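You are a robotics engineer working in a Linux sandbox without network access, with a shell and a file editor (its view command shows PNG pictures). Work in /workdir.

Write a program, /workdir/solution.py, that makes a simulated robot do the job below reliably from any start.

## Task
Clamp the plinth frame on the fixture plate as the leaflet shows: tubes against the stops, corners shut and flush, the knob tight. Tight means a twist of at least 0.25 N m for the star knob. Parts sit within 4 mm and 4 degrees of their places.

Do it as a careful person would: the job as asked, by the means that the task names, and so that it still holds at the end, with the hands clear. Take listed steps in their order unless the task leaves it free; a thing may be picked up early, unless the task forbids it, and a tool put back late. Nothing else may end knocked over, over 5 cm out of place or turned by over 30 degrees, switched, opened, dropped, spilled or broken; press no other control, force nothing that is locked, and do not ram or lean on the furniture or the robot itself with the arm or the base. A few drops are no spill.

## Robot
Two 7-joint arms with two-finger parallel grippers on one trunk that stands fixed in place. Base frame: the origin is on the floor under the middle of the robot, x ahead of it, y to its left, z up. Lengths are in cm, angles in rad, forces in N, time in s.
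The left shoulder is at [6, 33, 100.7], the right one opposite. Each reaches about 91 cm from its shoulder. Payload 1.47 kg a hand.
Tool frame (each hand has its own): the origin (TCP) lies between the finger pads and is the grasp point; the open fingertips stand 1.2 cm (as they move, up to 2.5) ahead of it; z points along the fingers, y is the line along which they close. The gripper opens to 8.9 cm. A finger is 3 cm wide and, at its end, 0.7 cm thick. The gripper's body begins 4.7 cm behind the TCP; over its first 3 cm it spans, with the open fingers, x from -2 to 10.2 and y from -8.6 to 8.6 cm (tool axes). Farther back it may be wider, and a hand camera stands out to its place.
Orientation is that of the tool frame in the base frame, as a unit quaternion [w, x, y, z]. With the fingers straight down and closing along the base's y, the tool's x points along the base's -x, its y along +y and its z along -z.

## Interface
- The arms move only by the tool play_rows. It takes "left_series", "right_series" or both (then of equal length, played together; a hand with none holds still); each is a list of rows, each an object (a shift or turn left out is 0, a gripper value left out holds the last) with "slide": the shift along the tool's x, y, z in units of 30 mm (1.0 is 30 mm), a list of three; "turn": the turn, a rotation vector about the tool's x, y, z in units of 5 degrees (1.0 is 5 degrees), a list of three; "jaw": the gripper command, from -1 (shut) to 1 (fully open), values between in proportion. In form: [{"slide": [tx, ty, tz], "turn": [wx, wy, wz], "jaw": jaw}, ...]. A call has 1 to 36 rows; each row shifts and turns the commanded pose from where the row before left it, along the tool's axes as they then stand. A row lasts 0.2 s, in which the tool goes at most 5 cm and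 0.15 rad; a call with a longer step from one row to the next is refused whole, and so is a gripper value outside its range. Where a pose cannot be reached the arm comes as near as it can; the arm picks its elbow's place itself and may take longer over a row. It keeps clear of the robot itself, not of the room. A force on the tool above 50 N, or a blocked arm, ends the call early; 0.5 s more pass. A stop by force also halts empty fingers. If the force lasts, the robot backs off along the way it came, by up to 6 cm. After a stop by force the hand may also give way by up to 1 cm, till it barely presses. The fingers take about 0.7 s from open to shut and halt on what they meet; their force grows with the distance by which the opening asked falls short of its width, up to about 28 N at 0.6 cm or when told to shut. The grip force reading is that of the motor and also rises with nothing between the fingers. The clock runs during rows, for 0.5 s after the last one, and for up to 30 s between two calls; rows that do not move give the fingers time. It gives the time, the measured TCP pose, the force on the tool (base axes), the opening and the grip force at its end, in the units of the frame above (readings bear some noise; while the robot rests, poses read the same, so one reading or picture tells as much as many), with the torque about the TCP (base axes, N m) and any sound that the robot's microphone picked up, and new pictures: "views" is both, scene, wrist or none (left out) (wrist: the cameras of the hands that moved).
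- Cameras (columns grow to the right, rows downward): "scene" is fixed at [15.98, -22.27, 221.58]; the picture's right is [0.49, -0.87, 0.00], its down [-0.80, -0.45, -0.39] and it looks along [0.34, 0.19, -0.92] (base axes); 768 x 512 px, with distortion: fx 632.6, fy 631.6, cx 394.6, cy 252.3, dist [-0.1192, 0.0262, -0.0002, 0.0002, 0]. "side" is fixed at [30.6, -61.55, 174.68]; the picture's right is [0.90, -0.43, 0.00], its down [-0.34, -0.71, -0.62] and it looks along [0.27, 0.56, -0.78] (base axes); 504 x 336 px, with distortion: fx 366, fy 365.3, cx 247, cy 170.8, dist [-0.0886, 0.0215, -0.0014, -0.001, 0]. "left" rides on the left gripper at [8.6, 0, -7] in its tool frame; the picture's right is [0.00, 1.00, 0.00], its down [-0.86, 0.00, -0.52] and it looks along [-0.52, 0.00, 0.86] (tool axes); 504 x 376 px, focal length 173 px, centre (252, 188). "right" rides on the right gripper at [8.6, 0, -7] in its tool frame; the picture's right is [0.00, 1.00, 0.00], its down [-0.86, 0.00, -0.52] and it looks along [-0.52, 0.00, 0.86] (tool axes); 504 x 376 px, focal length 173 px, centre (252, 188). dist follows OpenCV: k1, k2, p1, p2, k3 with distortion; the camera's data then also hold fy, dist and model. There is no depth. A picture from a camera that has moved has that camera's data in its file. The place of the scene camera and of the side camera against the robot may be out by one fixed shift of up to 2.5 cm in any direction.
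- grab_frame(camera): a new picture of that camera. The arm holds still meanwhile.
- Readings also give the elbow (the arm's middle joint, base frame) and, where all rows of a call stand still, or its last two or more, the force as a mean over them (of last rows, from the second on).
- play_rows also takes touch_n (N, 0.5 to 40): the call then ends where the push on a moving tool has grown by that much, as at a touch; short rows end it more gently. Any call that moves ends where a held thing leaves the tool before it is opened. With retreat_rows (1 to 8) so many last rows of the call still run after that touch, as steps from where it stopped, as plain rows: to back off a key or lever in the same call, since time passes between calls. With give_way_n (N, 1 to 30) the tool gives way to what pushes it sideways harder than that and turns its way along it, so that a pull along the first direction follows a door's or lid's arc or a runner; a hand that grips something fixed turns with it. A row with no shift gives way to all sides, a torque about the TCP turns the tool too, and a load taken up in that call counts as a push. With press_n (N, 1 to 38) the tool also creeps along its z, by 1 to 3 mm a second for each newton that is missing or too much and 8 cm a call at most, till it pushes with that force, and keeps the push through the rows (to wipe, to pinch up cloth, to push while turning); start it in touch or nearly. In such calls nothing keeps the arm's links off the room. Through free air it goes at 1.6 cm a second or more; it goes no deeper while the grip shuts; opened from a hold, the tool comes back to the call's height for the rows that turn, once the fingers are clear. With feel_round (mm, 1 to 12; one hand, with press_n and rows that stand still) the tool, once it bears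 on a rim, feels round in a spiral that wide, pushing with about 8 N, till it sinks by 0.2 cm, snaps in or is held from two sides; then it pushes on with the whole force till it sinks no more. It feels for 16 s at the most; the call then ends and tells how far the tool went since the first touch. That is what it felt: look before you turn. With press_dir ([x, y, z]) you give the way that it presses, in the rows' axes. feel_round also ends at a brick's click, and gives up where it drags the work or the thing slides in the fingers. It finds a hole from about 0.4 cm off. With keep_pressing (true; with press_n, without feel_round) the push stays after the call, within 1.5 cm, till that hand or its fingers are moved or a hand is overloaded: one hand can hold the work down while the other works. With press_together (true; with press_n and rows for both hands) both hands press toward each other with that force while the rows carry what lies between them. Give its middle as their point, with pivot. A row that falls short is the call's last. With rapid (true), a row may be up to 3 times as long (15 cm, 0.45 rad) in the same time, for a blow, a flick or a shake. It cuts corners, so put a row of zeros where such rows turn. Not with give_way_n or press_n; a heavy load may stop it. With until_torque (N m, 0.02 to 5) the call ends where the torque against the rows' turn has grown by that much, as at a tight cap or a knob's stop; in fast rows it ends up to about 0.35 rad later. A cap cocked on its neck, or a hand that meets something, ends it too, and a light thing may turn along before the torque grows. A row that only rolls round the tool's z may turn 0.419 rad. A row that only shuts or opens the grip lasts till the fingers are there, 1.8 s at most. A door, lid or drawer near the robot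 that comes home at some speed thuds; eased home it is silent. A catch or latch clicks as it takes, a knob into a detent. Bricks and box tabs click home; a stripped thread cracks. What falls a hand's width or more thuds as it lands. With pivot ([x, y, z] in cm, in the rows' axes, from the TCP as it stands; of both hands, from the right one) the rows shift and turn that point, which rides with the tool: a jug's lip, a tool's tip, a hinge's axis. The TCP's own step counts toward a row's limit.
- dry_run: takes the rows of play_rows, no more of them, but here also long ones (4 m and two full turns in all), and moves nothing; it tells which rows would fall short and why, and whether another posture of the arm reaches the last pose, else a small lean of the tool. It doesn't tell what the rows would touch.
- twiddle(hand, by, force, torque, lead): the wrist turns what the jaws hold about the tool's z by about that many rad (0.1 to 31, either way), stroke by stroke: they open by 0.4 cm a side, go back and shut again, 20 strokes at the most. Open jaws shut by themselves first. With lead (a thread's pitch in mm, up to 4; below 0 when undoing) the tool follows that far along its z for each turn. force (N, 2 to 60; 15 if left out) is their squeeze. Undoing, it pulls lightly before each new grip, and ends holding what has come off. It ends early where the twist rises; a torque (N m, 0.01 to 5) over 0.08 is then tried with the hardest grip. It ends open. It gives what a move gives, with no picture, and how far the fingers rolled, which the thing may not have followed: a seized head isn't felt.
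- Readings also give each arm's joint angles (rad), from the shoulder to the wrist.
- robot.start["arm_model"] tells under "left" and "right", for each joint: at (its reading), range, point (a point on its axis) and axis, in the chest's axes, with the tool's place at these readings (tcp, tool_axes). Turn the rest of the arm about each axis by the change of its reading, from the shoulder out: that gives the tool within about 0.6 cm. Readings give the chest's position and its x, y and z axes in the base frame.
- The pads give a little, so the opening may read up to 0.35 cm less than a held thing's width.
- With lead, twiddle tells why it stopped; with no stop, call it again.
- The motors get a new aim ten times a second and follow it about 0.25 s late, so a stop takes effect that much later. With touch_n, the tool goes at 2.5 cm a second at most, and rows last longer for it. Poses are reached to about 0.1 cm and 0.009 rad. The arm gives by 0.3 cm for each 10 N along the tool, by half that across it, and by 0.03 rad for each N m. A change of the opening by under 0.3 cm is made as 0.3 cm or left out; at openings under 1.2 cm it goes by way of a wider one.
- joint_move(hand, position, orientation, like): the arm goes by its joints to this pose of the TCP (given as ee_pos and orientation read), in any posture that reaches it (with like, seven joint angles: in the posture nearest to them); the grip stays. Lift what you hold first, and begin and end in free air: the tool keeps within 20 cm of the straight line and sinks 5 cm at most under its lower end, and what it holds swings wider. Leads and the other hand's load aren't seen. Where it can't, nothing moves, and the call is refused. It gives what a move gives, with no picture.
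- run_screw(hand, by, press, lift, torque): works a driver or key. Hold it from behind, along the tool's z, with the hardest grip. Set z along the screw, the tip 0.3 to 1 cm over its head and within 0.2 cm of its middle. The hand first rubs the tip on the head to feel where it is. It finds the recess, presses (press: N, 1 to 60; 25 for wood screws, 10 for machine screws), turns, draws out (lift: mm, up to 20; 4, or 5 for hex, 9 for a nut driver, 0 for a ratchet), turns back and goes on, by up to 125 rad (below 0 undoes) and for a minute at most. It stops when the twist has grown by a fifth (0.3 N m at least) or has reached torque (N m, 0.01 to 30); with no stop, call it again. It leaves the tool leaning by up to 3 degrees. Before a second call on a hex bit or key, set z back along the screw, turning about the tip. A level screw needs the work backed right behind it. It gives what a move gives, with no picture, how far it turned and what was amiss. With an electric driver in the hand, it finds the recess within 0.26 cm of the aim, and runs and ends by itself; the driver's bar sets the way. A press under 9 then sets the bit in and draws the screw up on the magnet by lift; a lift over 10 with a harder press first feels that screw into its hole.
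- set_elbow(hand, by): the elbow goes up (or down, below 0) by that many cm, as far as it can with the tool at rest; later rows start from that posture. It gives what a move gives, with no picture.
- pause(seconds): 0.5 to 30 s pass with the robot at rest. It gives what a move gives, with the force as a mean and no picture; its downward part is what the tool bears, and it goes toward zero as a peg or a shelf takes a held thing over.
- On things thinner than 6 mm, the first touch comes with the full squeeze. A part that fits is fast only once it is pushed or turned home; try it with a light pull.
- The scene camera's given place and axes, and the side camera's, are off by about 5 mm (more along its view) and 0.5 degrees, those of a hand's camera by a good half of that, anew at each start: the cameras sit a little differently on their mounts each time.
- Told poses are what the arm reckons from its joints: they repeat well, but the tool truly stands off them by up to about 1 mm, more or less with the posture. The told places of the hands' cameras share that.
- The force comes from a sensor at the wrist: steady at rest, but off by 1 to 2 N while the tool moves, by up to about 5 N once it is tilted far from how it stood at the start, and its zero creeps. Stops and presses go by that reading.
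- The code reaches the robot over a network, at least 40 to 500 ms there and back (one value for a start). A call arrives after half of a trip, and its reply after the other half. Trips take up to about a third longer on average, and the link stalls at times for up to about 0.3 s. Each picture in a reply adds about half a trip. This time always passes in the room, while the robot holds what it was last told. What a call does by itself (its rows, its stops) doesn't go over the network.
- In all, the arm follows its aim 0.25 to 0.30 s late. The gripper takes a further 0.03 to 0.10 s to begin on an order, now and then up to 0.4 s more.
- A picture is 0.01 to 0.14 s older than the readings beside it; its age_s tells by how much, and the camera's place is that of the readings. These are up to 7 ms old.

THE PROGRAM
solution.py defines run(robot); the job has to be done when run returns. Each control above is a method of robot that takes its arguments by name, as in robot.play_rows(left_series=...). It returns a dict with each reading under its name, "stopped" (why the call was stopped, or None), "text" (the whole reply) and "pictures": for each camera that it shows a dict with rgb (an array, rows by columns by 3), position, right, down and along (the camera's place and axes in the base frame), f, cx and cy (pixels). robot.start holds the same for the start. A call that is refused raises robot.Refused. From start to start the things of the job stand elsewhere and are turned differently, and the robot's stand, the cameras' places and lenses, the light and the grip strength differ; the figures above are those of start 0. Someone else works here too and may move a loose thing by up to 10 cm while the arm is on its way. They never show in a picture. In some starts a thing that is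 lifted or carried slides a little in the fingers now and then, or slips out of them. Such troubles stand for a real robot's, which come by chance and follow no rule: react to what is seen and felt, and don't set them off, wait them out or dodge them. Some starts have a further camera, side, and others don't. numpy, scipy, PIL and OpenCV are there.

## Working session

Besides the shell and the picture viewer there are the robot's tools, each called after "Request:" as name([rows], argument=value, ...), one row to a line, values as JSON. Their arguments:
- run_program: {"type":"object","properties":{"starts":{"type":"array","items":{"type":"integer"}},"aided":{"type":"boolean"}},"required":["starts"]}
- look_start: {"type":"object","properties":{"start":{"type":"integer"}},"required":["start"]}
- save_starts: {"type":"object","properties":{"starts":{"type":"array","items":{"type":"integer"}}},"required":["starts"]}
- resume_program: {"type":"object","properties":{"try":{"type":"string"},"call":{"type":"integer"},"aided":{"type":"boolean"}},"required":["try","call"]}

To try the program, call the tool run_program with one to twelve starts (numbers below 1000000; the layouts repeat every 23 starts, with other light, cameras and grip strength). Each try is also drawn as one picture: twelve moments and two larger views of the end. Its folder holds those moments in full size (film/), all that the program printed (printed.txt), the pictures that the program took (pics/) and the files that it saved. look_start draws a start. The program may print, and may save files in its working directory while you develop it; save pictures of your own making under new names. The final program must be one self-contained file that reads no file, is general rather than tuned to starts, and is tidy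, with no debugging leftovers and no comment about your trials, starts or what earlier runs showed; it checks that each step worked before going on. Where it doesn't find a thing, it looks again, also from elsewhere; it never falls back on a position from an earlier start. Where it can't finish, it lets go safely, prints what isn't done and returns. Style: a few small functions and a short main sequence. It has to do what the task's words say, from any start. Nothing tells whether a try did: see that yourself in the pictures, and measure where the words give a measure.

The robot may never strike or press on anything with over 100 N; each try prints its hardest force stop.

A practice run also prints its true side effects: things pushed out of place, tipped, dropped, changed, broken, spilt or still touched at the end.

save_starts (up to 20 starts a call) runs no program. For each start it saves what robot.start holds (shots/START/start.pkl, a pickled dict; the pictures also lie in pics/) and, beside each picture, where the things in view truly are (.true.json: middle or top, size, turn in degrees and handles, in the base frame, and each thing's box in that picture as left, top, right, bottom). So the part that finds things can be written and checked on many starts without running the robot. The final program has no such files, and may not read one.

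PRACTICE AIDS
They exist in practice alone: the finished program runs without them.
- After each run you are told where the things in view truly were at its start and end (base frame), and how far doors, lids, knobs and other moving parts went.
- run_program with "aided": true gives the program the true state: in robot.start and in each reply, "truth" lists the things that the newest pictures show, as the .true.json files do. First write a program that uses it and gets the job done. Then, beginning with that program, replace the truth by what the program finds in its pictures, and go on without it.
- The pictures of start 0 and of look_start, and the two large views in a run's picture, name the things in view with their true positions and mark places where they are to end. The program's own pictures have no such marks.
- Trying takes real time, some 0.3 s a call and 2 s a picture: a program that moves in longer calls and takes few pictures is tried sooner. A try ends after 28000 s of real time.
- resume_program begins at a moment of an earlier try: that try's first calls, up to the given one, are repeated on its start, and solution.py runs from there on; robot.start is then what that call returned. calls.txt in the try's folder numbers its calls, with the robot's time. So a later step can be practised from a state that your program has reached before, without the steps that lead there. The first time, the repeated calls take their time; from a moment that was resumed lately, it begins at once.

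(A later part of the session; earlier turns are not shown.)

```bash
cd /workdir && ls && wc -l src/*
```

```text
cal.py
col.py
crop.py
dev.py
dims.py
drops.py
ed.py
ex1.py
ex2.py
ex3.py
ex4.py
ex5.py
ex6.py
ex7.py
ex8.py
ex9.py
geo.py
kin.py
lib0.py
log.py
lp.py
ls_truth.py
mk.py
mont.py
ov.py
par.sh
pics
rep.py
resume.py
runs
scenes.py
sets.py
sh.py
shots
solution.py
src
src_v1
src_v2
src_v3
src_v4
start0
t_cal.py
t_col.py
t_dbg.py
t_det.py
t_det2.py
t_empty.py
t_find.py
t_hist.py
t_inhand.py
t_knob.py
t_knob2.py
t_knob3.py
t_leaf.py
t_plan.py
t_plate.py
t_plate2.py
t_show.py
t_sight.py
t_stock.py
t_vox.py
t_vox2.py
t_vox3.py
tr.py
v
x_bar.py
x_knob.py
x_oth.py
  110 src/a_base.py
  109 src/a_parts.py
  111 src/b_view.py
  123 src/c_search.py
  176 src/d_find.py
  138 src/e_bench.py
  148 src/f_hand.py
  300 src/g_plan.py
  404 src/h_job.py
 1619 total
```

```bash
cd /workdir && cat src/a_base.py src/a_parts.py src/b_view.py
```

```text
"""Clamps the plinth frame on the fixture plate, in the order that the leaflet shows.

Lengths are in cm and angles in degrees. A pose is a 4 x 4 matrix in the base frame. The
plate's frame has its origin at the foot of the stud, with x away from the yellow stripe.
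"""
import collections
import contextlib
import functools
import itertools
from dataclasses import dataclass

import cv2
import numpy as np
from scipy import ndimage
from scipy.optimize import least_squares
from scipy.spatial import ConvexHull
from scipy.spatial.transform import Rotation

BENCH = 74.0
PLATE_TOP = 78.0
STUD_HEIGHT = 4.3
HOLES = np.array([(x, y, 0) for x in np.arange(-7.5, 8, 5) for y in np.arange(-12.5, 13, 5)])
HOLE_RADIUS = 0.78
UP = np.array([0.0, 0.0, 1.0])


class Trouble(Exception):
    """A step went wrong; the message tells how."""


# ---------------------------------------------------------------- geometry

def poses(rows):
    """A stack of poses from rows of x, y, z, yaw, pitch and roll."""
    out = np.tile(np.eye(4), (len(rows), 1, 1))
    out[:, :3, :3] = Rotation.from_euler('ZYX', rows[:, 3:], degrees=True).as_matrix()
    out[:, :3, 3] = rows[:, :3]
    return out


def pose(position=(0, 0, 0), yaw=0.0, pitch=0.0, roll=0.0):
    return poses(np.array([(*position, yaw, pitch, roll)], float))[0]


def tool_pose(position, heading=0.0, tilt=0.0, roll=0.0):
    """Fingers down with the camera toward `heading`; `tilt` swings the fingers that way."""
    return pose(position, heading, -tilt, 180 + roll)


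def inv(frame):
    return np.linalg.inv(frame)


def apply(frame, points):
    """The points as seen from outside this frame, or from outside each of a stack of frames."""
    shift = frame[:3, 3] if frame.ndim == 2 else frame[:, None, :3, 3]
    return np.asarray(points, float) @ np.swapaxes(frame[..., :3, :3], -1, -2) + shift


def shifted(frame, by):
    out = frame.copy()
    out[:3, 3] += by
    return out


def yaw_of(frame):
    return np.degrees(np.arctan2(frame[1, 0], frame[0, 0]))


def corners(xs, ys, zs):
    return np.array(list(itertools.product(xs, ys, zs)), float)


def disc(radius, z=0.0, count=24):
    angle = np.arange(count) * 2 * np.pi / count
    return np.stack([radius * np.cos(angle), radius * np.sin(angle), np.full(count, z)], -1)


def cylinder(radius, z0, z1):
    return np.vstack([disc(radius, z0), disc(radius, z1)])


# ---------------------------------------------------------------- the hand's shape

CAMERA = np.array([8.6, 0.0, -7.0])
CAMERA_TILT = 31.0
FULL_OPENING = 8.9


def fingertip(opening):
    """How far the fingertips stand ahead of the TCP."""
    return np.interp(opening, [0, 2.5, 4, 6, 8.9], [2.47, 2.53, 2.45, 2.14, 1.27])


def finger_elbow(opening):
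    """Where the fingers' links stand out farthest, as y and z in the tool frame."""
    openings = [0, 2.5, 6, 8.9]
    return [np.interp(opening, openings, values) for values in ((5.4, 6.5, 7.8, 8.6), (-4, -4.3, -5, -6))]


def finger_shape(opening):
    """The fingers and their links, as convex pieces in the tool frame."""
    half, tip = opening / 2, fingertip(opening)
    elbow_y, elbow_z = finger_elbow(opening)
    pad = np.vstack([corners((-1.6, 1.6), (half, half + 0.75), (tip,)),
                     corners((-1.6, 1.6), (half, half + 1.3), (tip - 4.2,))])
    link = np.vstack([corners((-1.6, 1.6), (half, half + 2.0), (tip - 4.2,)),
                      corners((-1.0, 1.0), (elbow_y,), (elbow_z,)),
                      corners((-1.6, 1.6), (0.5,), (-4.9,))])
    return [piece * (1, side, 1) for piece in (pad, link) for side in (1, -1)]


# ---------------------------------------------------------------- the things on the bench

@dataclass(frozen=True)
class Stance:
    """A way in which a part comes to rest."""
    pitch: float = 0.0
    roll: float = 0.0
    sink: float = 0.0  # how deep it stands in a hole


@dataclass(frozen=True, eq=False)
class Kind:
    """A shape, with its origin at the middle of its foot and its length along x."""
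    name: str
    count: int
    colour: str
    pieces: list    # convex point sets
    faces: list     # the outlines of its flat faces, the top one first
    period: float   # turning it by this much changes nothing
    stances: tuple = (Stance(),)

    @property
    def top(self):
        return self.faces[0]

    @property
    def middle(self):
        return UP * self.top[:, 2].max() / 2

    @property
    def is_round(self):
        return self.period < 180


@dataclass(eq=False)
class Part:
    kind: Kind
    pose: np.ndarray
    score: float = 1.0

    @property
    def pieces(self):
        return [apply(self.pose, piece) for piece in self.kind.pieces]

    @property
    def middle(self):
        return apply(self.pose, self.kind.middle)

    @property
    def foot(self):
        return np.vstack(self.pieces)[:, 2].min()

    @property
    def upright(self):
        return self.pose[2, 2] > 0.999

    @property
    def leaning(self):
        return all(abs(pose(pitch=stance.pitch, roll=stance.roll) - self.pose)[2, :3].max() > 0.02
                   for stance in self.kind.stances)

    @property
    def astray(self):
        """Whether it lies on or against something else."""
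        return self.leaning or self.foot > BENCH + 1


def pieces_of(parts):
    return [piece for part in parts for piece in part.pieces]


def block(name, count, colour, length, width, height, **more):
    box = corners((-length / 2, length / 2), (-width / 2, width / 2), (0, height))
    return Kind(name, count, colour, [box], [box[[1, 3, 7, 5]], box[[2, 3, 7, 6]]], 180, **more)


def star(z):
    rim = disc(1.0, count=36)
    return rim * (1.825 - 0.275 * np.cos(np.arange(36) * np.pi / 3))[:, None] + z * UP


def lobes(k):
    """One of the three pairs of opposite lobes that make up the knob's star."""
    return np.vstack([np.roll(star(z), -6 * k - half, axis=0)[:7] for z in (1.3, 2.7) for half in (0, 18)])


def resting(kind, pitch=0.0, roll=0.0):
    """The pose of a part that rests in this stance, with its middle over the origin."""
    frame = pose(pitch=pitch, roll=roll) @ pose(-kind.middle)
    return shifted(frame, -UP * Part(kind, frame).foot)


LONG = block('long tube', 2, 'steel', 22.4, 2, 2)
SHORT = block('short tube', 2, 'steel', 8.3, 2, 2)
BAR = block('clamp bar', 1, 'orange', 12.8, 2.5, 1.2, stances=(Stance(), Stance(roll=90)))
STOP = Kind('locating stop', 4, 'brass', [cylinder(1.25, 2, 5), cylinder(0.8, 0, 2)],
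            [disc(1.25, 5), disc(1.25, 2), disc(0.8, 0)], 15,
            (Stance(), Stance(90), Stance(180), Stance(sink=2)))
KNOB = Kind('star knob', 1, 'black', [*map(lobes, range(3)), cylinder(1, 0, 1.3)],
            [star(2.7), star(1.3), disc(1, 0)], 60, (Stance(), Stance(58), Stance(90), Stance(180)))
PARTS = (LONG, SHORT, BAR, KNOB, STOP)
RACK = block('rack', 1, 'brown', 10, 10, 2.4)
PLATE = Kind('plate', 1, 'dark', [corners((-10, 10), (-15, 15), (-4, 0)),
                                  cylinder(0.5, 0, STUD_HEIGHT)], [], 360)
BOARD = np.array([(0, -21, 0.4), (0, 21, 0.4), (13.4, 21, 26.5), (13.4, -21, 26.5)])
LEAFLET = Kind('leaflet', 2, 'grey', [np.vstack([BOARD, corners((0, 19.3), (-21, 21), (0,))])],
               [BOARD], 360)


# ---------------------------------------------------------------- pictures

class View:
    """A picture from a hand's camera. `mount` corrects the camera's told place and axes."""

    def __init__(self, picture, tool, opening, mount):
        self.rgb = picture['rgb'].astype(np.float32)
        self.shades = cv2.GaussianBlur(np.sqrt(self.rgb), (0, 0), 0.6)
        self.focal = picture['f']
        self.centre = np.array([picture['cx'], picture['cy']]) - 0.5
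        self.told_place = np.array(picture['position'], float)
        self.told_axes = np.array([picture['right'], picture['down'], picture['along']]).T
        self.tool, self.opening = tool, opening
        self.set_mount(mount)
        self.clear = self.clear_of_hand()
        self.plate = np.zeros_like(self.clear)

    def set_mount(self, mount):
        self.place = self.told_place + self.told_axes @ mount[:3]
        self.axes = self.told_axes @ Rotation.from_rotvec(mount[3:]).as_matrix()

    def pixel(self, points):
        local = (points - self.place) @ self.axes
        return local[..., :2] / np.maximum(local[..., 2:], 0.05) * self.focal + self.centre

    def on_level(self, pixels, z):
        flat = (pixels - self.centre) / self.focal
        rays = np.concatenate([flat, np.ones_like(flat[..., :1])], -1) @ self.axes.T
        return self.place + rays * (z - self.place[2]) / np.minimum(rays[..., 2:], -1e-3)

    def outline(self, points):
        hull = cv2.convexHull(self.pixel(points).astype(np.float32))
        return hull[:, 0].astype(float)

    def mask(self, pieces, grow=0):
        """The pixels that these convex pieces cover."""
        out = np.zeros(self.rgb.shape[:2], np.uint8)
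        for piece in pieces:
            hull = np.clip(self.outline(piece), -4000, 4000)
            cv2.fillConvexPoly(out, np.round(hull * 16).astype(np.int32), 1, shift=4)
        if grow:
            out = cv2.dilate(out, np.ones((2 * grow + 1, 2 * grow + 1), np.uint8))
        return out > 0

    def clear_of_hand(self):
        palm = corners((-2, 3.2), (-5.2, 5.2), (-4.7, -8.0))
        pieces = [apply(self.tool, piece) for piece in finger_shape(self.opening) + [palm]]
        return np.pad(~self.mask(pieces, grow=6)[4:-4, 4:-4], 4)

    def read(self, layer, pixels):
        grid = pixels.reshape(-1, *pixels.shape[-2:]).astype(np.float32)
        values = cv2.remap(np.asarray(layer, np.float32), grid, None, cv2.INTER_LINEAR)
        return values.reshape(pixels.shape[:-1] + layer.shape[2:])

    def sample(self, layer, points):
        """The layer's values where these points show, and 0 outside the picture."""
        return self.read(layer, self.pixel(points))

    def shows(self, points):
        """1 for the points that neither the hand, a leaflet nor the plate hides, else 0."""
        low = points[..., 2].max() < PLATE_TOP - 0.1
        return self.sample(self.clear & ~self.plate if low else self.clear, points)

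    def log_colour(self):
        log = np.log(cv2.GaussianBlur(self.rgb, (0, 0), 0.7) + 3)
        return np.stack([log[..., 0] - log[..., 1], log[..., 1] - log[..., 2], log[..., 1]], -1)

    def sort_colours(self, wood):
        """Rates each pixel for each material, against the colour of the bench's wood."""
        red, yellow, light = np.moveaxis(self.log_colour() - wood, -1, 0)
        grey = ramp(yellow, -0.08, -0.2) * ramp(red, 0.1, 0.03)
        glare, gloom = ramp(light, 0.35, 0.55), ramp(light, -0.85, -1.15)
        brass = ramp(yellow - 1.6 * red, 0.02, 0.14) * ramp(yellow + light, -1.0, -0.6)
        self.layers = {
            'wood': ramp(abs(red), 0.1, 0.06) * ramp(abs(yellow), 0.16, 0.1),
            'grey': grey,
            'dark': np.maximum(grey * ramp(light, -0.1, -0.5), gloom),
            'brass': np.maximum(brass, glare),
            'orange': ramp(red - 0.2 * yellow, 0.2, 0.34),
            'brown': (ramp(red, 0.08, 0.13) * ramp(red, 0.33, 0.27)
                      * ramp(yellow - 1.6 * red, 0.1, 0.02)),
        }

    def mark_plate(self, plate):
        """Notes where the plate shows. There, tubes are lighter than it, and the knob shows by its edges."""
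        self.plate = self.mask(plate.pieces[:1], grow=1)
        light, shown = self.log_colour()[..., 2], self.plate & self.clear
        slope = cv2.GaussianBlur(np.hypot(*np.gradient(light)), (0, 0), 1.5)
        busy = ramp(slope / np.percentile(np.append(slope[shown], 1), 25), 1.8, 3)
        busy[self.mask([apply(plate.pose, hole + disc(HOLE_RADIUS)) for hole in HOLES], grow=3)] /= 2
        light -= np.median(np.append(light[shown], 0))
        light -= cv2.medianBlur(np.uint8(np.clip(light * shown * 60 + 128, 0, 255)), 61) / 60 - 128 / 60
        grey, dark = self.layers['grey'], self.layers['dark']
        self.layers['steel'] = np.where(self.plate, grey * ramp(light, 0.15, 0.4), grey)
        self.layers['black'] = np.maximum(grey, dark) * np.where(self.plate, busy * ramp(light, 0.5, 0.3), 1)


def ramp(values, low, high):
    return np.clip((values - low) / (high - low), 0, 1)


def wood_colour(views):
    """The commonest warm colour in these views."""
    pixels = np.vstack([view.log_colour()[view.clear][::7] for view in views])
    pixels = pixels[pixels[:, 2] > np.median(pixels[:, 2])]
    colour = np.median(pixels[pixels[:, 1] > np.percentile(pixels[:, 1], 50)], axis=0)
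    for _ in range(3):
        colour = np.median(pixels[np.all(abs(pixels - colour)[:, :2] < 0.08, axis=1)], axis=0)
    return colour
```

```bash
cd /workdir && cat src/c_search.py src/d_find.py src/e_bench.py
```

```text
# ---------------------------------------------------------------- searching the bench

CELL = 0.25
MAP_CORNER = np.array([24.0, -50.0])
MAP = np.stack(np.meshgrid(np.arange(24, 102, CELL), np.arange(-50, 84, CELL), indexing='ij'), -1)


def cell_of(points):
    cells = np.round((points[..., :2] - MAP_CORNER) / CELL).astype(int)
    return tuple(np.clip(cells[..., k], 0, MAP.shape[k] - 1) for k in range(2))


def map_at(z):
    return np.dstack([MAP, np.full(MAP.shape[:2], z)])


def evidence(views, colour, z, every=1):
    """For each cell at this level: 1 where the views show the colour, -1 where not, 0 unseen."""
    total, weight, points = 0.0, 0.02, map_at(z)[::every, ::every]
    for view in views:
        value = view.sample(view.layers[colour], points)
        say = view.shows(points) * (2 - value) * (20 / np.linalg.norm(points - view.place, axis=-1)) ** 2
        total, weight = total + say * (2 * value - 1), weight + say
    return (total / weight).astype(np.float32)


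def patch(xs, ys):
    """Points that fill a rectangle."""
    return corners(np.arange(xs[0], xs[1] + 1e-6, 0.15), np.arange(ys[0], ys[1] + 1e-6, 0.15), [0])


def match(maps, pattern, yaws):
    """Slides weighted patches over their maps; gives the best score and its yaw for each cell."""
    scores = np.zeros((len(yaws), *MAP.shape[:2]), np.float32)
    for key, patches in pattern.items():
        points = np.vstack([points for points, _ in patches])
        weights = np.concatenate([np.full(len(p), weight / len(p)) for p, weight in patches])
        for score, yaw in zip(scores, yaws):
            cells = np.round(apply(pose(yaw=yaw), points)[:, :2] / CELL).astype(int)
            reach = abs(cells).max(axis=0)
            kernel = np.zeros(2 * reach + 1, np.float32)
            np.add.at(kernel, tuple((cells + reach).T), weights)
            score += cv2.filter2D(maps[key], -1, kernel, borderType=cv2.BORDER_CONSTANT)
    return scores.max(axis=0), np.asarray(yaws)[scores.argmax(axis=0)]


def find_plate(views):
    """The plate's rough pose: a dark rectangle with a yellow stripe along one long side."""
    sides = np.vstack([patch((-10, 10), (15.3, 16.5)), patch((-10, 10), (-16.5, -15.3))])
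    pattern = {'dark': [(patch((-8.6, 9.7), (-14.7, 14.7)), 0.4), (sides, -0.3)],
               'brass': [(patch((-9.7, -9.1), (-14.7, 14.7)), 0.3)]}
    maps = {colour: evidence(views, colour, PLATE_TOP) for colour in pattern}
    score, yaw = match(maps, pattern, np.arange(-60, 61, 2))
    best = np.unravel_index(np.argmax(score), score.shape)
    return pose((*MAP[best], PLATE_TOP), yaw[best]) if score[best] > 0.5 else None


def find_leaflets(views):
    """Rough poses of the leaflets' stands: grey along the front, with no wood showing under them."""
    grey = [(patch((0.3, 3), (-20.7, 20.7)), 0.3), (patch((-2.5, -0.5), (-21, 21)), -0.3)]
    for side in ((1, 1, 1), (1, -1, 1)):
        grey += [(patch((0.3, 4), (18.5, 20.7)) * side, 0.1), (patch((0, 10), (21.4, 23)) * side, -0.1)]
    maps = {'grey': evidence(views, 'grey', BENCH + 0.5),
            'wood': np.maximum(evidence(views, 'wood', BENCH), 0)}
    pattern = {'grey': grey, 'wood': [(patch((0.5, 10), (-20.5, 20.5)), -2)]}
    score, yaw = match(maps, pattern, np.arange(-20, 21, 2))
    for cell in map(tuple, np.argwhere((score == ndimage.maximum_filter(score, 11)) & (score > 0.3))):
        yield Part(LEAFLET, pose((*MAP[cell], BENCH), yaw[cell]), score[cell])


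def hole_pixels(view, plate, parts=()):
    """Where the holes that no part hides show in this view: their places on the plate and their pixels."""
    clear = view.clear & ~view.mask(pieces_of(parts), grow=1)
    step, span = 0.05, np.arange(-40, 41)
    window = np.stack(np.meshgrid(span, span, [0], indexing='ij'), -1)[:, :, 0] * step
    ring = np.exp(-((np.linalg.norm(window, axis=-1) - HOLE_RADIUS) / 0.1) ** 2)[20:-20, 20:-20]
    places, pixels = [], []
    for hole in HOLES:
        points = apply(plate, hole + window)
        if view.sample(clear, points[22:-22, 22:-22]).min() < 0.99:
            continue
        shades = ndimage.gaussian_filter(view.sample(view.rgb, points), (2, 2, 0))
        slope = np.linalg.norm(np.gradient(shades, axis=(0, 1)), axis=(0, -1))
        answer = cv2.matchTemplate(np.sqrt(slope), ring.astype(np.float32), cv2.TM_CCOEFF_NORMED)
        if answer.max() > 0.5:
            peak = np.array(ndimage.center_of_mass(np.maximum(answer - 0.9 * answer.max(), 0)))
            places.append(hole)
            pixels.append(view.pixel(apply(plate, hole + (*(peak - 20) * step, 0))))
    return np.reshape(places, (-1, 3)), np.reshape(pixels, (-1, 2))


def calibrate(views, plate):
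    """Fits the plate's pose and the camera's mount to the holes, and tells whether they agree."""
    def misfit(x, holes):
        gaps = []
        for view, (places, pixels) in zip(views, holes):
            view.set_mount(x[4:])
            gaps.append((view.on_level(pixels, x[2]) - apply(pose(x[:3], x[3]), places)).ravel())
        return np.r_[np.concatenate(gaps), x[2] - PLATE_TOP, x[4:7] / 10, x[7:] * 5]

    x = np.r_[plate[:3, 3], yaw_of(plate), np.zeros(6)]
    for _ in range(3):
        holes = [hole_pixels(view, pose(x[:3], x[3])) for view in views]
        fit = least_squares(misfit, x, args=(holes,), loss='soft_l1', f_scale=0.04)
        x = fit.x
        misfit(x, holes)
    agree = sum(len(places) for places, _ in holes) >= len(HOLES) and np.percentile(abs(fit.fun), 80) < 0.05
    return pose(x[:3], x[3]), x[4:], agree


def register(view, plate, parts):
    """The plate's pose as this one view has it, which takes out the arm's own error."""
    places, pixels = hole_pixels(view, plate, parts)
    guess = np.r_[plate[:3, 3], yaw_of(plate)]

    def misfit(x):
        gaps = view.on_level(pixels, x[2]) - apply(pose(x[:3], x[3]), places)
        return np.r_[gaps.ravel(), (x - guess) * (0.1, 0.1, 0.3, 0.05)]

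    x = least_squares(misfit, guess, loss='cauchy', f_scale=0.04).x if len(places) > 2 else guess
    return pose(x[:3], x[3])


# ---------------------------------------------------------------- finding the parts

def along(outline, count):
    """The same number of points on each side of an outline, and the way that side runs."""
    sides = np.roll(outline, -1, axis=0) - outline
    shares = (np.arange(count) + 0.5) / count
    points = outline[:, None] + sides[:, None] * shares[:, None]
    return points.reshape(-1, 3), np.repeat(sides, count, axis=0)


def with_normals(view, part, outlines):
    """Points on these outlines of the part, and the normals there in the picture."""
    points, runs = map(np.vstack, zip(*[along(line, max(2, 64 // len(line))) for line in outlines]))
    runs = view.pixel(apply(part.pose, points + runs / 50)) - view.pixel(apply(part.pose, points))
    return np.c_[points, runs[:, ::-1] * (1, -1) / (np.linalg.norm(runs, axis=1, keepdims=True) + 1e-9)]


def silhouette(view, part, pieces):
    """Points and normals along the outer edge of these pieces of the part."""
    placed = [apply(part.pose, piece) for piece in pieces]
    hulls = [cv2.convexHull(np.float32(view.pixel(piece)), returnPoints=False)[:, 0] for piece in placed]
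    rims = with_normals(view, part, [piece[hull] for piece, hull in zip(pieces, hulls)])
    body, spots = view.mask(placed), view.pixel(apply(part.pose, rims[:, :3]))
    return rims[view.read(body, spots + 2 * rims[:, 3:]) * view.read(body, spots - 2 * rims[:, 3:]) < 0.5]


def edges_of(view, part):
    """The edges of the faces that look up; for a round part, or with no such face, the silhouette."""
    kind = part.kind
    ways = [face.mean(axis=0) - kind.middle for face in kind.faces]
    faces = [face for face, way in zip(kind.faces, ways)
             if part.pose[2, :3] @ way > 0.7 * np.linalg.norm(way) or kind is LEAFLET]
    edges = [with_normals(view, part, faces)] if faces and kind is not KNOB else []
    if kind.is_round or not faces:
        pin_hidden = kind is STOP and part.pose[2, 2] > 0.7
        edges.append(silhouette(view, part, kind.pieces[:1] if pin_hidden else kind.pieces))
    return np.hsplit(np.vstack(edges), [3])


def contrasts(view, edges, frames, gap):
    """The contrast across each edge point, with the part at each of these poses."""
    points, normals = edges
    pixels = view.pixel(apply(frames, points))
    steps = view.read(view.shades, pixels + gap * normals) - view.read(view.shades, pixels - gap * normals)
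    return np.linalg.norm(steps, axis=-1)


def refine(views, part, span=0.6):
    """Shifts and turns the part till its edges lie on those of the pictures, and scores it."""
    lever = np.linalg.norm(np.vstack(part.kind.pieces)[:, :2], axis=1).max()
    steps = np.linspace(-1, 1, 7)
    turns = [0] if part.kind is STOP and abs(part.pose[2, 2]) > 0.999 else steps * (1 + (part.kind is KNOB))
    nudges = np.array(list(itertools.product(steps, steps, [0], np.degrees(turns) / lever, [0], [0])))
    while span > 0.03:
        frames = pose(part.middle) @ poses(nudges * span) @ pose(-part.middle) @ part.pose
        total = np.zeros(len(frames))
        for view in views:
            scale = view.focal / np.linalg.norm(view.place - part.middle)
            edges = edges_of(view, part)
            contrast = contrasts(view, edges, frames, max(1.0, span * scale / 3))
            total += np.sqrt(contrast) @ view.shows(apply(part.pose, edges[0])) * scale
        part = Part(part.kind, frames[np.argmax(total)] if total.any() else part.pose)
        span /= 2
    return Part(part.kind, part.pose, likeness(views, part))


@functools.lru_cache
def probes(kind):
    """Points inside a part, points just outside it, and points inside it but not in its pin or hub."""
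    extent = np.vstack(kind.pieces)
    points = np.random.default_rng(0).uniform(extent.min(axis=0) - 1, extent.max(axis=0) + 1, (4000, 3))
    hulls = [ConvexHull(piece).equations for piece in kind.pieces]
    gaps = [(points @ hull[:, :3].T + hull[:, 3]).max(axis=1) for hull in hulls]
    gap, head = np.min(gaps, axis=0), np.min(gaps[:-1] or gaps, axis=0)
    return points[gap < -0.2][:100], points[(gap > 0.3) & (gap < 0.9)][:150], points[head < -0.2][:100]


def likeness(views, part):
    """From 0 to 1: how well the pictures bear out the part's colour and edges."""
    def tally(values, shown):
        return np.array([values @ shown, shown.sum()]) / len(shown)

    inside = apply(part.pose, probes(part.kind)[2])
    inside = inside[inside[:, 2] > np.median(inside[:, 2])]
    layer = {'steel': 'grey', 'black': 'dark'}.get(part.kind.colour, part.kind.colour)
    colour, edge = np.zeros(2), np.zeros(2)
    for view in views:
        weight = (20 / np.linalg.norm(view.place - part.middle)) ** 2
        colour += weight * tally(view.sample(view.layers[layer], inside), view.shows(inside))
        edges = edges_of(view, part)
        close, wide = [contrasts(view, edges, part.pose[None], gap)[0] for gap in (1.5, 4)]
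        sharp = ramp(close, 0.25, 0.75) * (ramp(close / (wide + 0.01), 0.3, 0.65) if part.kind is KNOB else 1)
        edge += weight * tally(sharp, view.shows(apply(part.pose, edges[0])))
    return colour[0] / (colour[1] + 0.02) * edge[0] / (edge[1] + 0.02)


VOXEL = 2 * CELL
LEVELS = np.arange(BENCH + VOXEL / 2, BENCH + 11, VOXEL)
FIRST_VOXEL = np.r_[MAP_CORNER, LEVELS[0]]


class Search:
    """Looks for one kind of part in any stance, in the space that the views show in its colour."""

    def __init__(self, views, kind, heights, where):
        self.kind, self.where, self.random = kind, where, np.random.default_rng(0)
        self.support = -widen(-np.where(where, heights, BENCH), 0.25)
        self.space = np.dstack([evidence(views, kind.colour, z, 2) for z in LEVELS])
        standing_out = ndimage.uniform_filter(self.space, 2) - ndimage.uniform_filter(self.space, (13, 13, 2))
        over = LEVELS - widen(heights, 0.25)[::2, ::2, None]
        self.space[over < 0] = 0
        seeds = (standing_out > 0.5) & (over > 0) & (over < 4) & where[::2, ::2, None]
        self.seeds = np.argwhere(seeds) * VOXEL + FIRST_VOXEL
        self.extent = np.vstack(kind.pieces) - kind.middle
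        self.inside, self.outside = [points - kind.middle for points in probes(kind)[:2]]
        self.lever = np.ptp(self.extent, axis=0).max() / 2

    def dropped(self, rows, stance):
        """The rows, each set on what stands there, or on the bench if that is nearer."""
        frames = poses(rows)
        lowest = apply(frames, self.extent)[..., 2].min(axis=1)
        floor = self.support[cell_of(apply(frames, self.inside[:30]))].max(axis=1)
        floor = np.maximum(floor - stance.sink, BENCH)
        if self.kind is not STOP or stance.pitch:
            floor[lowest < (floor + BENCH) / 2] = BENCH
        return rows + np.outer(floor - lowest, (0, 0, 1, 0, 0, 0))

    def scores(self, rows):
        """Up to 1, for its colour inside a part (most of all high up) and none around it."""
        def mean(points, weights):
            values = ndimage.map_coordinates(self.space, ((points - FIRST_VOXEL) / VOXEL).T, order=1).T
            return np.average(values, axis=1, weights=weights)

        frames = poses(rows)
        inside, outside = apply(frames, self.inside), apply(frames, self.outside)
        lowest = inside[..., 2].min(axis=1, keepdims=True)
        filled = mean(inside, np.minimum(inside[..., 2] - lowest, 1.5))
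        return (filled - mean(outside, outside[..., 2] > lowest)) / 2

    def climb(self, rows, stance, lean):
        """Moves each of the rows to the best score near it."""
        reach = np.array([1, 1, 1, 57 / self.lever, 57 / self.lever, 0])
        for span in np.geomspace(1.5, 0.1, 14):
            nudges = self.random.normal(size=(24, 6)) * (self.random.random((24, 6)) < 0.6) * reach * span
            nudges[0] = 0
            tries = (rows[:, None] + nudges).reshape(-1, 6)
            tries[:, 4] = np.clip(tries[:, 4], stance.pitch - lean, stance.pitch + lean)
            tries = self.dropped(tries, stance)
            scores = self.scores(tries).reshape(len(rows), -1)
            rows = tries.reshape(len(rows), -1, 6)[np.arange(len(rows)), scores.argmax(axis=1)]
        return rows

    def leaders(self, rows, count):
        """The best rows, with no two in one place."""
        scores, chosen = self.scores(rows) * self.where[cell_of(rows)], []
        while len(chosen) < count and scores.max() > 0:
            chosen.append(rows[np.argmax(scores)])
            scores[np.linalg.norm(rows[:, :3] - chosen[-1][:3], axis=1) < 2] = 0
        return np.reshape(chosen, (-1, 6))

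    def candidates(self, stance, lean):
        """The best rough poses in this stance, or leaning out of it by up to that much."""
        count, random = int(1500 * self.lever), self.random
        if not len(self.seeds):
            return []
        rows = np.c_[random.choice(self.seeds, count), random.uniform(-180, 180, count),
                     stance.pitch + random.uniform(-lean, lean, count), np.full(count, stance.roll)]
        rows = self.leaders(self.dropped(rows, stance), 24)
        if not len(rows):
            return []
        rows = self.leaders(self.climb(rows, stance, lean), 8)
        scores = self.scores(rows) - lean / 250 - stance.pitch / 3000
        return [Part(self.kind, frame, score)
                for frame, score in zip(poses(rows) @ pose(-self.kind.middle), scores) if score > 0.15]


# ---------------------------------------------------------------- the bench as a height map

CLUTTER_HEIGHT = 7.0
BARE = np.full(MAP.shape[:2], BENCH, np.float32)


def stamp(heights, pieces):
    """Raises the map to the upper faces of these convex pieces."""
    for piece in pieces:
        low, high = cell_of(piece.min(axis=0)), cell_of(piece.max(axis=0))
        window = np.s_[low[0]:high[0] + 1, low[1]:high[1] + 1]
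        rim, faces = ConvexHull(piece[:, :2]).equations, ConvexHull(piece).equations
        roof = faces[faces[:, 2] > 0.05]
        inside = (MAP[window] @ rim[:, :2].T + rim[:, 2]).max(axis=-1) < CELL / 4
        top = (-(MAP[window] @ roof[:, :2].T + roof[:, 3]) / roof[:, 2]).min(axis=-1)
        heights[window] = np.maximum(heights[window], np.where(inside, top, 0))
    return heights


def widen(heights, by):
    size = 2 * round(by / CELL) + 1
    return cv2.dilate(heights, cv2.getStructuringElement(cv2.MORPH_ELLIPSE, (size, size)))


def footprint(part):
    return stamp(np.zeros(MAP.shape[:2], np.float32), part.pieces) > 0


def bench_top(views):
    """The cells of the bench's top."""
    wood = ndimage.binary_opening(evidence(views, 'wood', BENCH) > 0.7, np.ones((13, 13)))
    hull = cv2.convexHull(np.argwhere(wood)[:, ::-1].astype(np.int32))
    return cv2.fillConvexPoly(np.zeros(wood.shape, np.uint8), hull, 1) > 0


def clutter(views, top, known):
    """The heights of whatever else stands on the bench: space that no view sees through."""
    pixels = np.dstack(np.indices(views[0].clear.shape)[::-1]).astype(float)
    inner, layers = ndimage.binary_erosion(top, iterations=3), []
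    for view in views:
        wood = view.clear & (view.layers['wood'] > 0.5)
        told = view.mask(pieces_of(known), grow=3)
        other = view.clear & ~wood & ~told & inner[cell_of(view.on_level(pixels, BENCH))]
        layers.append(np.dstack([wood, other]))
    heights = BARE.copy()
    rising = np.ones(MAP.shape[:2], bool)
    for z in np.arange(BENCH + 0.5, BENCH + CLUTTER_HEIGHT, 1.0):
        votes = sum(view.sample(layer, map_at(z)) for view, layer in zip(views, layers))
        solid = ndimage.binary_opening((votes[..., 0] < 0.5) & (votes[..., 1] > 1.5), np.ones((3, 3)))
        rising = solid & ndimage.binary_dilation(rising, iterations=3)
        heights[rising] = z + 0.5
    return heights


def likeliest(parts, count, least):
    """The parts with the best scores, no two of them in one place."""
    chosen, taken = [], np.zeros(MAP.shape[:2], bool)
    for part in sorted(parts, key=lambda part: -part.score):
        cells = footprint(part)
        if len(chosen) < count and part.score > least and taken[cells].mean() < 0.25:
            chosen.append(part)
            taken |= cells
    return chosen


class Bench:
    """What is known to stand on the bench."""

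    def __init__(self, plate):
        self.plate = Part(PLATE, plate)
        self.leaflets, self.racks, self.loose = [], [], []
        self.placed = {}  # for each step that is done or nearly, its part as seen in the plate's frame
        self.tight, self.surveys = False, 0
        self.mended, self.failed = collections.Counter(), collections.Counter()
        self.top, self.clutter, self.others = None, BARE, BARE

    @property
    def fitted(self):
        return [Part(part.kind, self.plate.pose @ part.pose) for part in self.placed.values()]

    @property
    def things(self):
        return [self.plate] + self.leaflets + self.racks + self.fitted + self.loose

    def heights(self, without=None):
        things = [thing for thing in self.things
                  if without is None or not np.array_equal(thing.pose, without.pose)]
        return stamp(self.clutter.copy(), pieces_of(things))

    def under_plate(self, part):
        """Whether the part would catch on the plate's rim if it were lifted."""
        rim = widen(footprint(self.plate).astype(np.uint8), 0.25)
        return part.pose[2, 3] < PLATE_TOP - 2.5 and rim[footprint(part)].any()

    def screen(self, view):
        """Tells a view what the plate and the leaflets hide in it."""
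        view.mark_plate(self.plate)
        view.clear &= ~view.mask(pieces_of(self.leaflets), grow=2)
        return view

    def find(self, views, kind):
        """The parts of this kind that are not yet fitted."""
        count = kind.count - sum(part.kind is kind for part in self.fitted)
        if not count:
            return []
        known = [part for part in self.fitted + self.loose
                 if part.kind.colour == kind.colour or (kind is KNOB and part in self.loose)]
        for view in views:
            view.layers[kind.colour][view.mask(pieces_of(known), grow=1)] = 0.5
        search, found = Search(views, kind, self.heights(), self.top & (self.others == BENCH)), []
        for lean in (0,) if kind is RACK else (0, 30):
            for rough in (part for stance in kind.stances for part in search.candidates(stance, lean)):
                found.append(refine(views, rough, 0.8))
                found[-1].score = (found[-1].score + rough.score) / 2
            found = likeliest(found, count, 0.55 if kind is KNOB else 0.48)
            if sum(part.score > 0.72 for part in found) == count:
                break
        return found

    def take_stock(self, views):
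        """Finds the loose parts anew. Whatever else the first full count shows is left alone for good."""
        self.top = bench_top([self.screen(view) for view in views])
        if not self.leaflets:
            self.leaflets = [refine(views, rough, 0.8) for rough in likeliest(find_leaflets(views), 2, 0.3)]
        self.racks, self.loose, self.clutter = [], [], self.others
        self.racks = self.find([self.screen(view) for view in views], RACK)
        for kind in PARTS:
            self.loose += self.find(views, kind)
        self.clutter = clutter(views, self.top, self.things)
        if self.others is BARE and self.all_found():
            own = stamp(BARE.copy(), pieces_of(self.loose))
            self.others = np.where(widen(own, 1) > BENCH, BARE, -widen(-widen(self.clutter, 3), 3))

    def all_found(self):
        sure = [part for part in self.loose if part.score > 0.65]
        return len(sure) + len(self.placed) == sum(kind.count for kind in PARTS)
```

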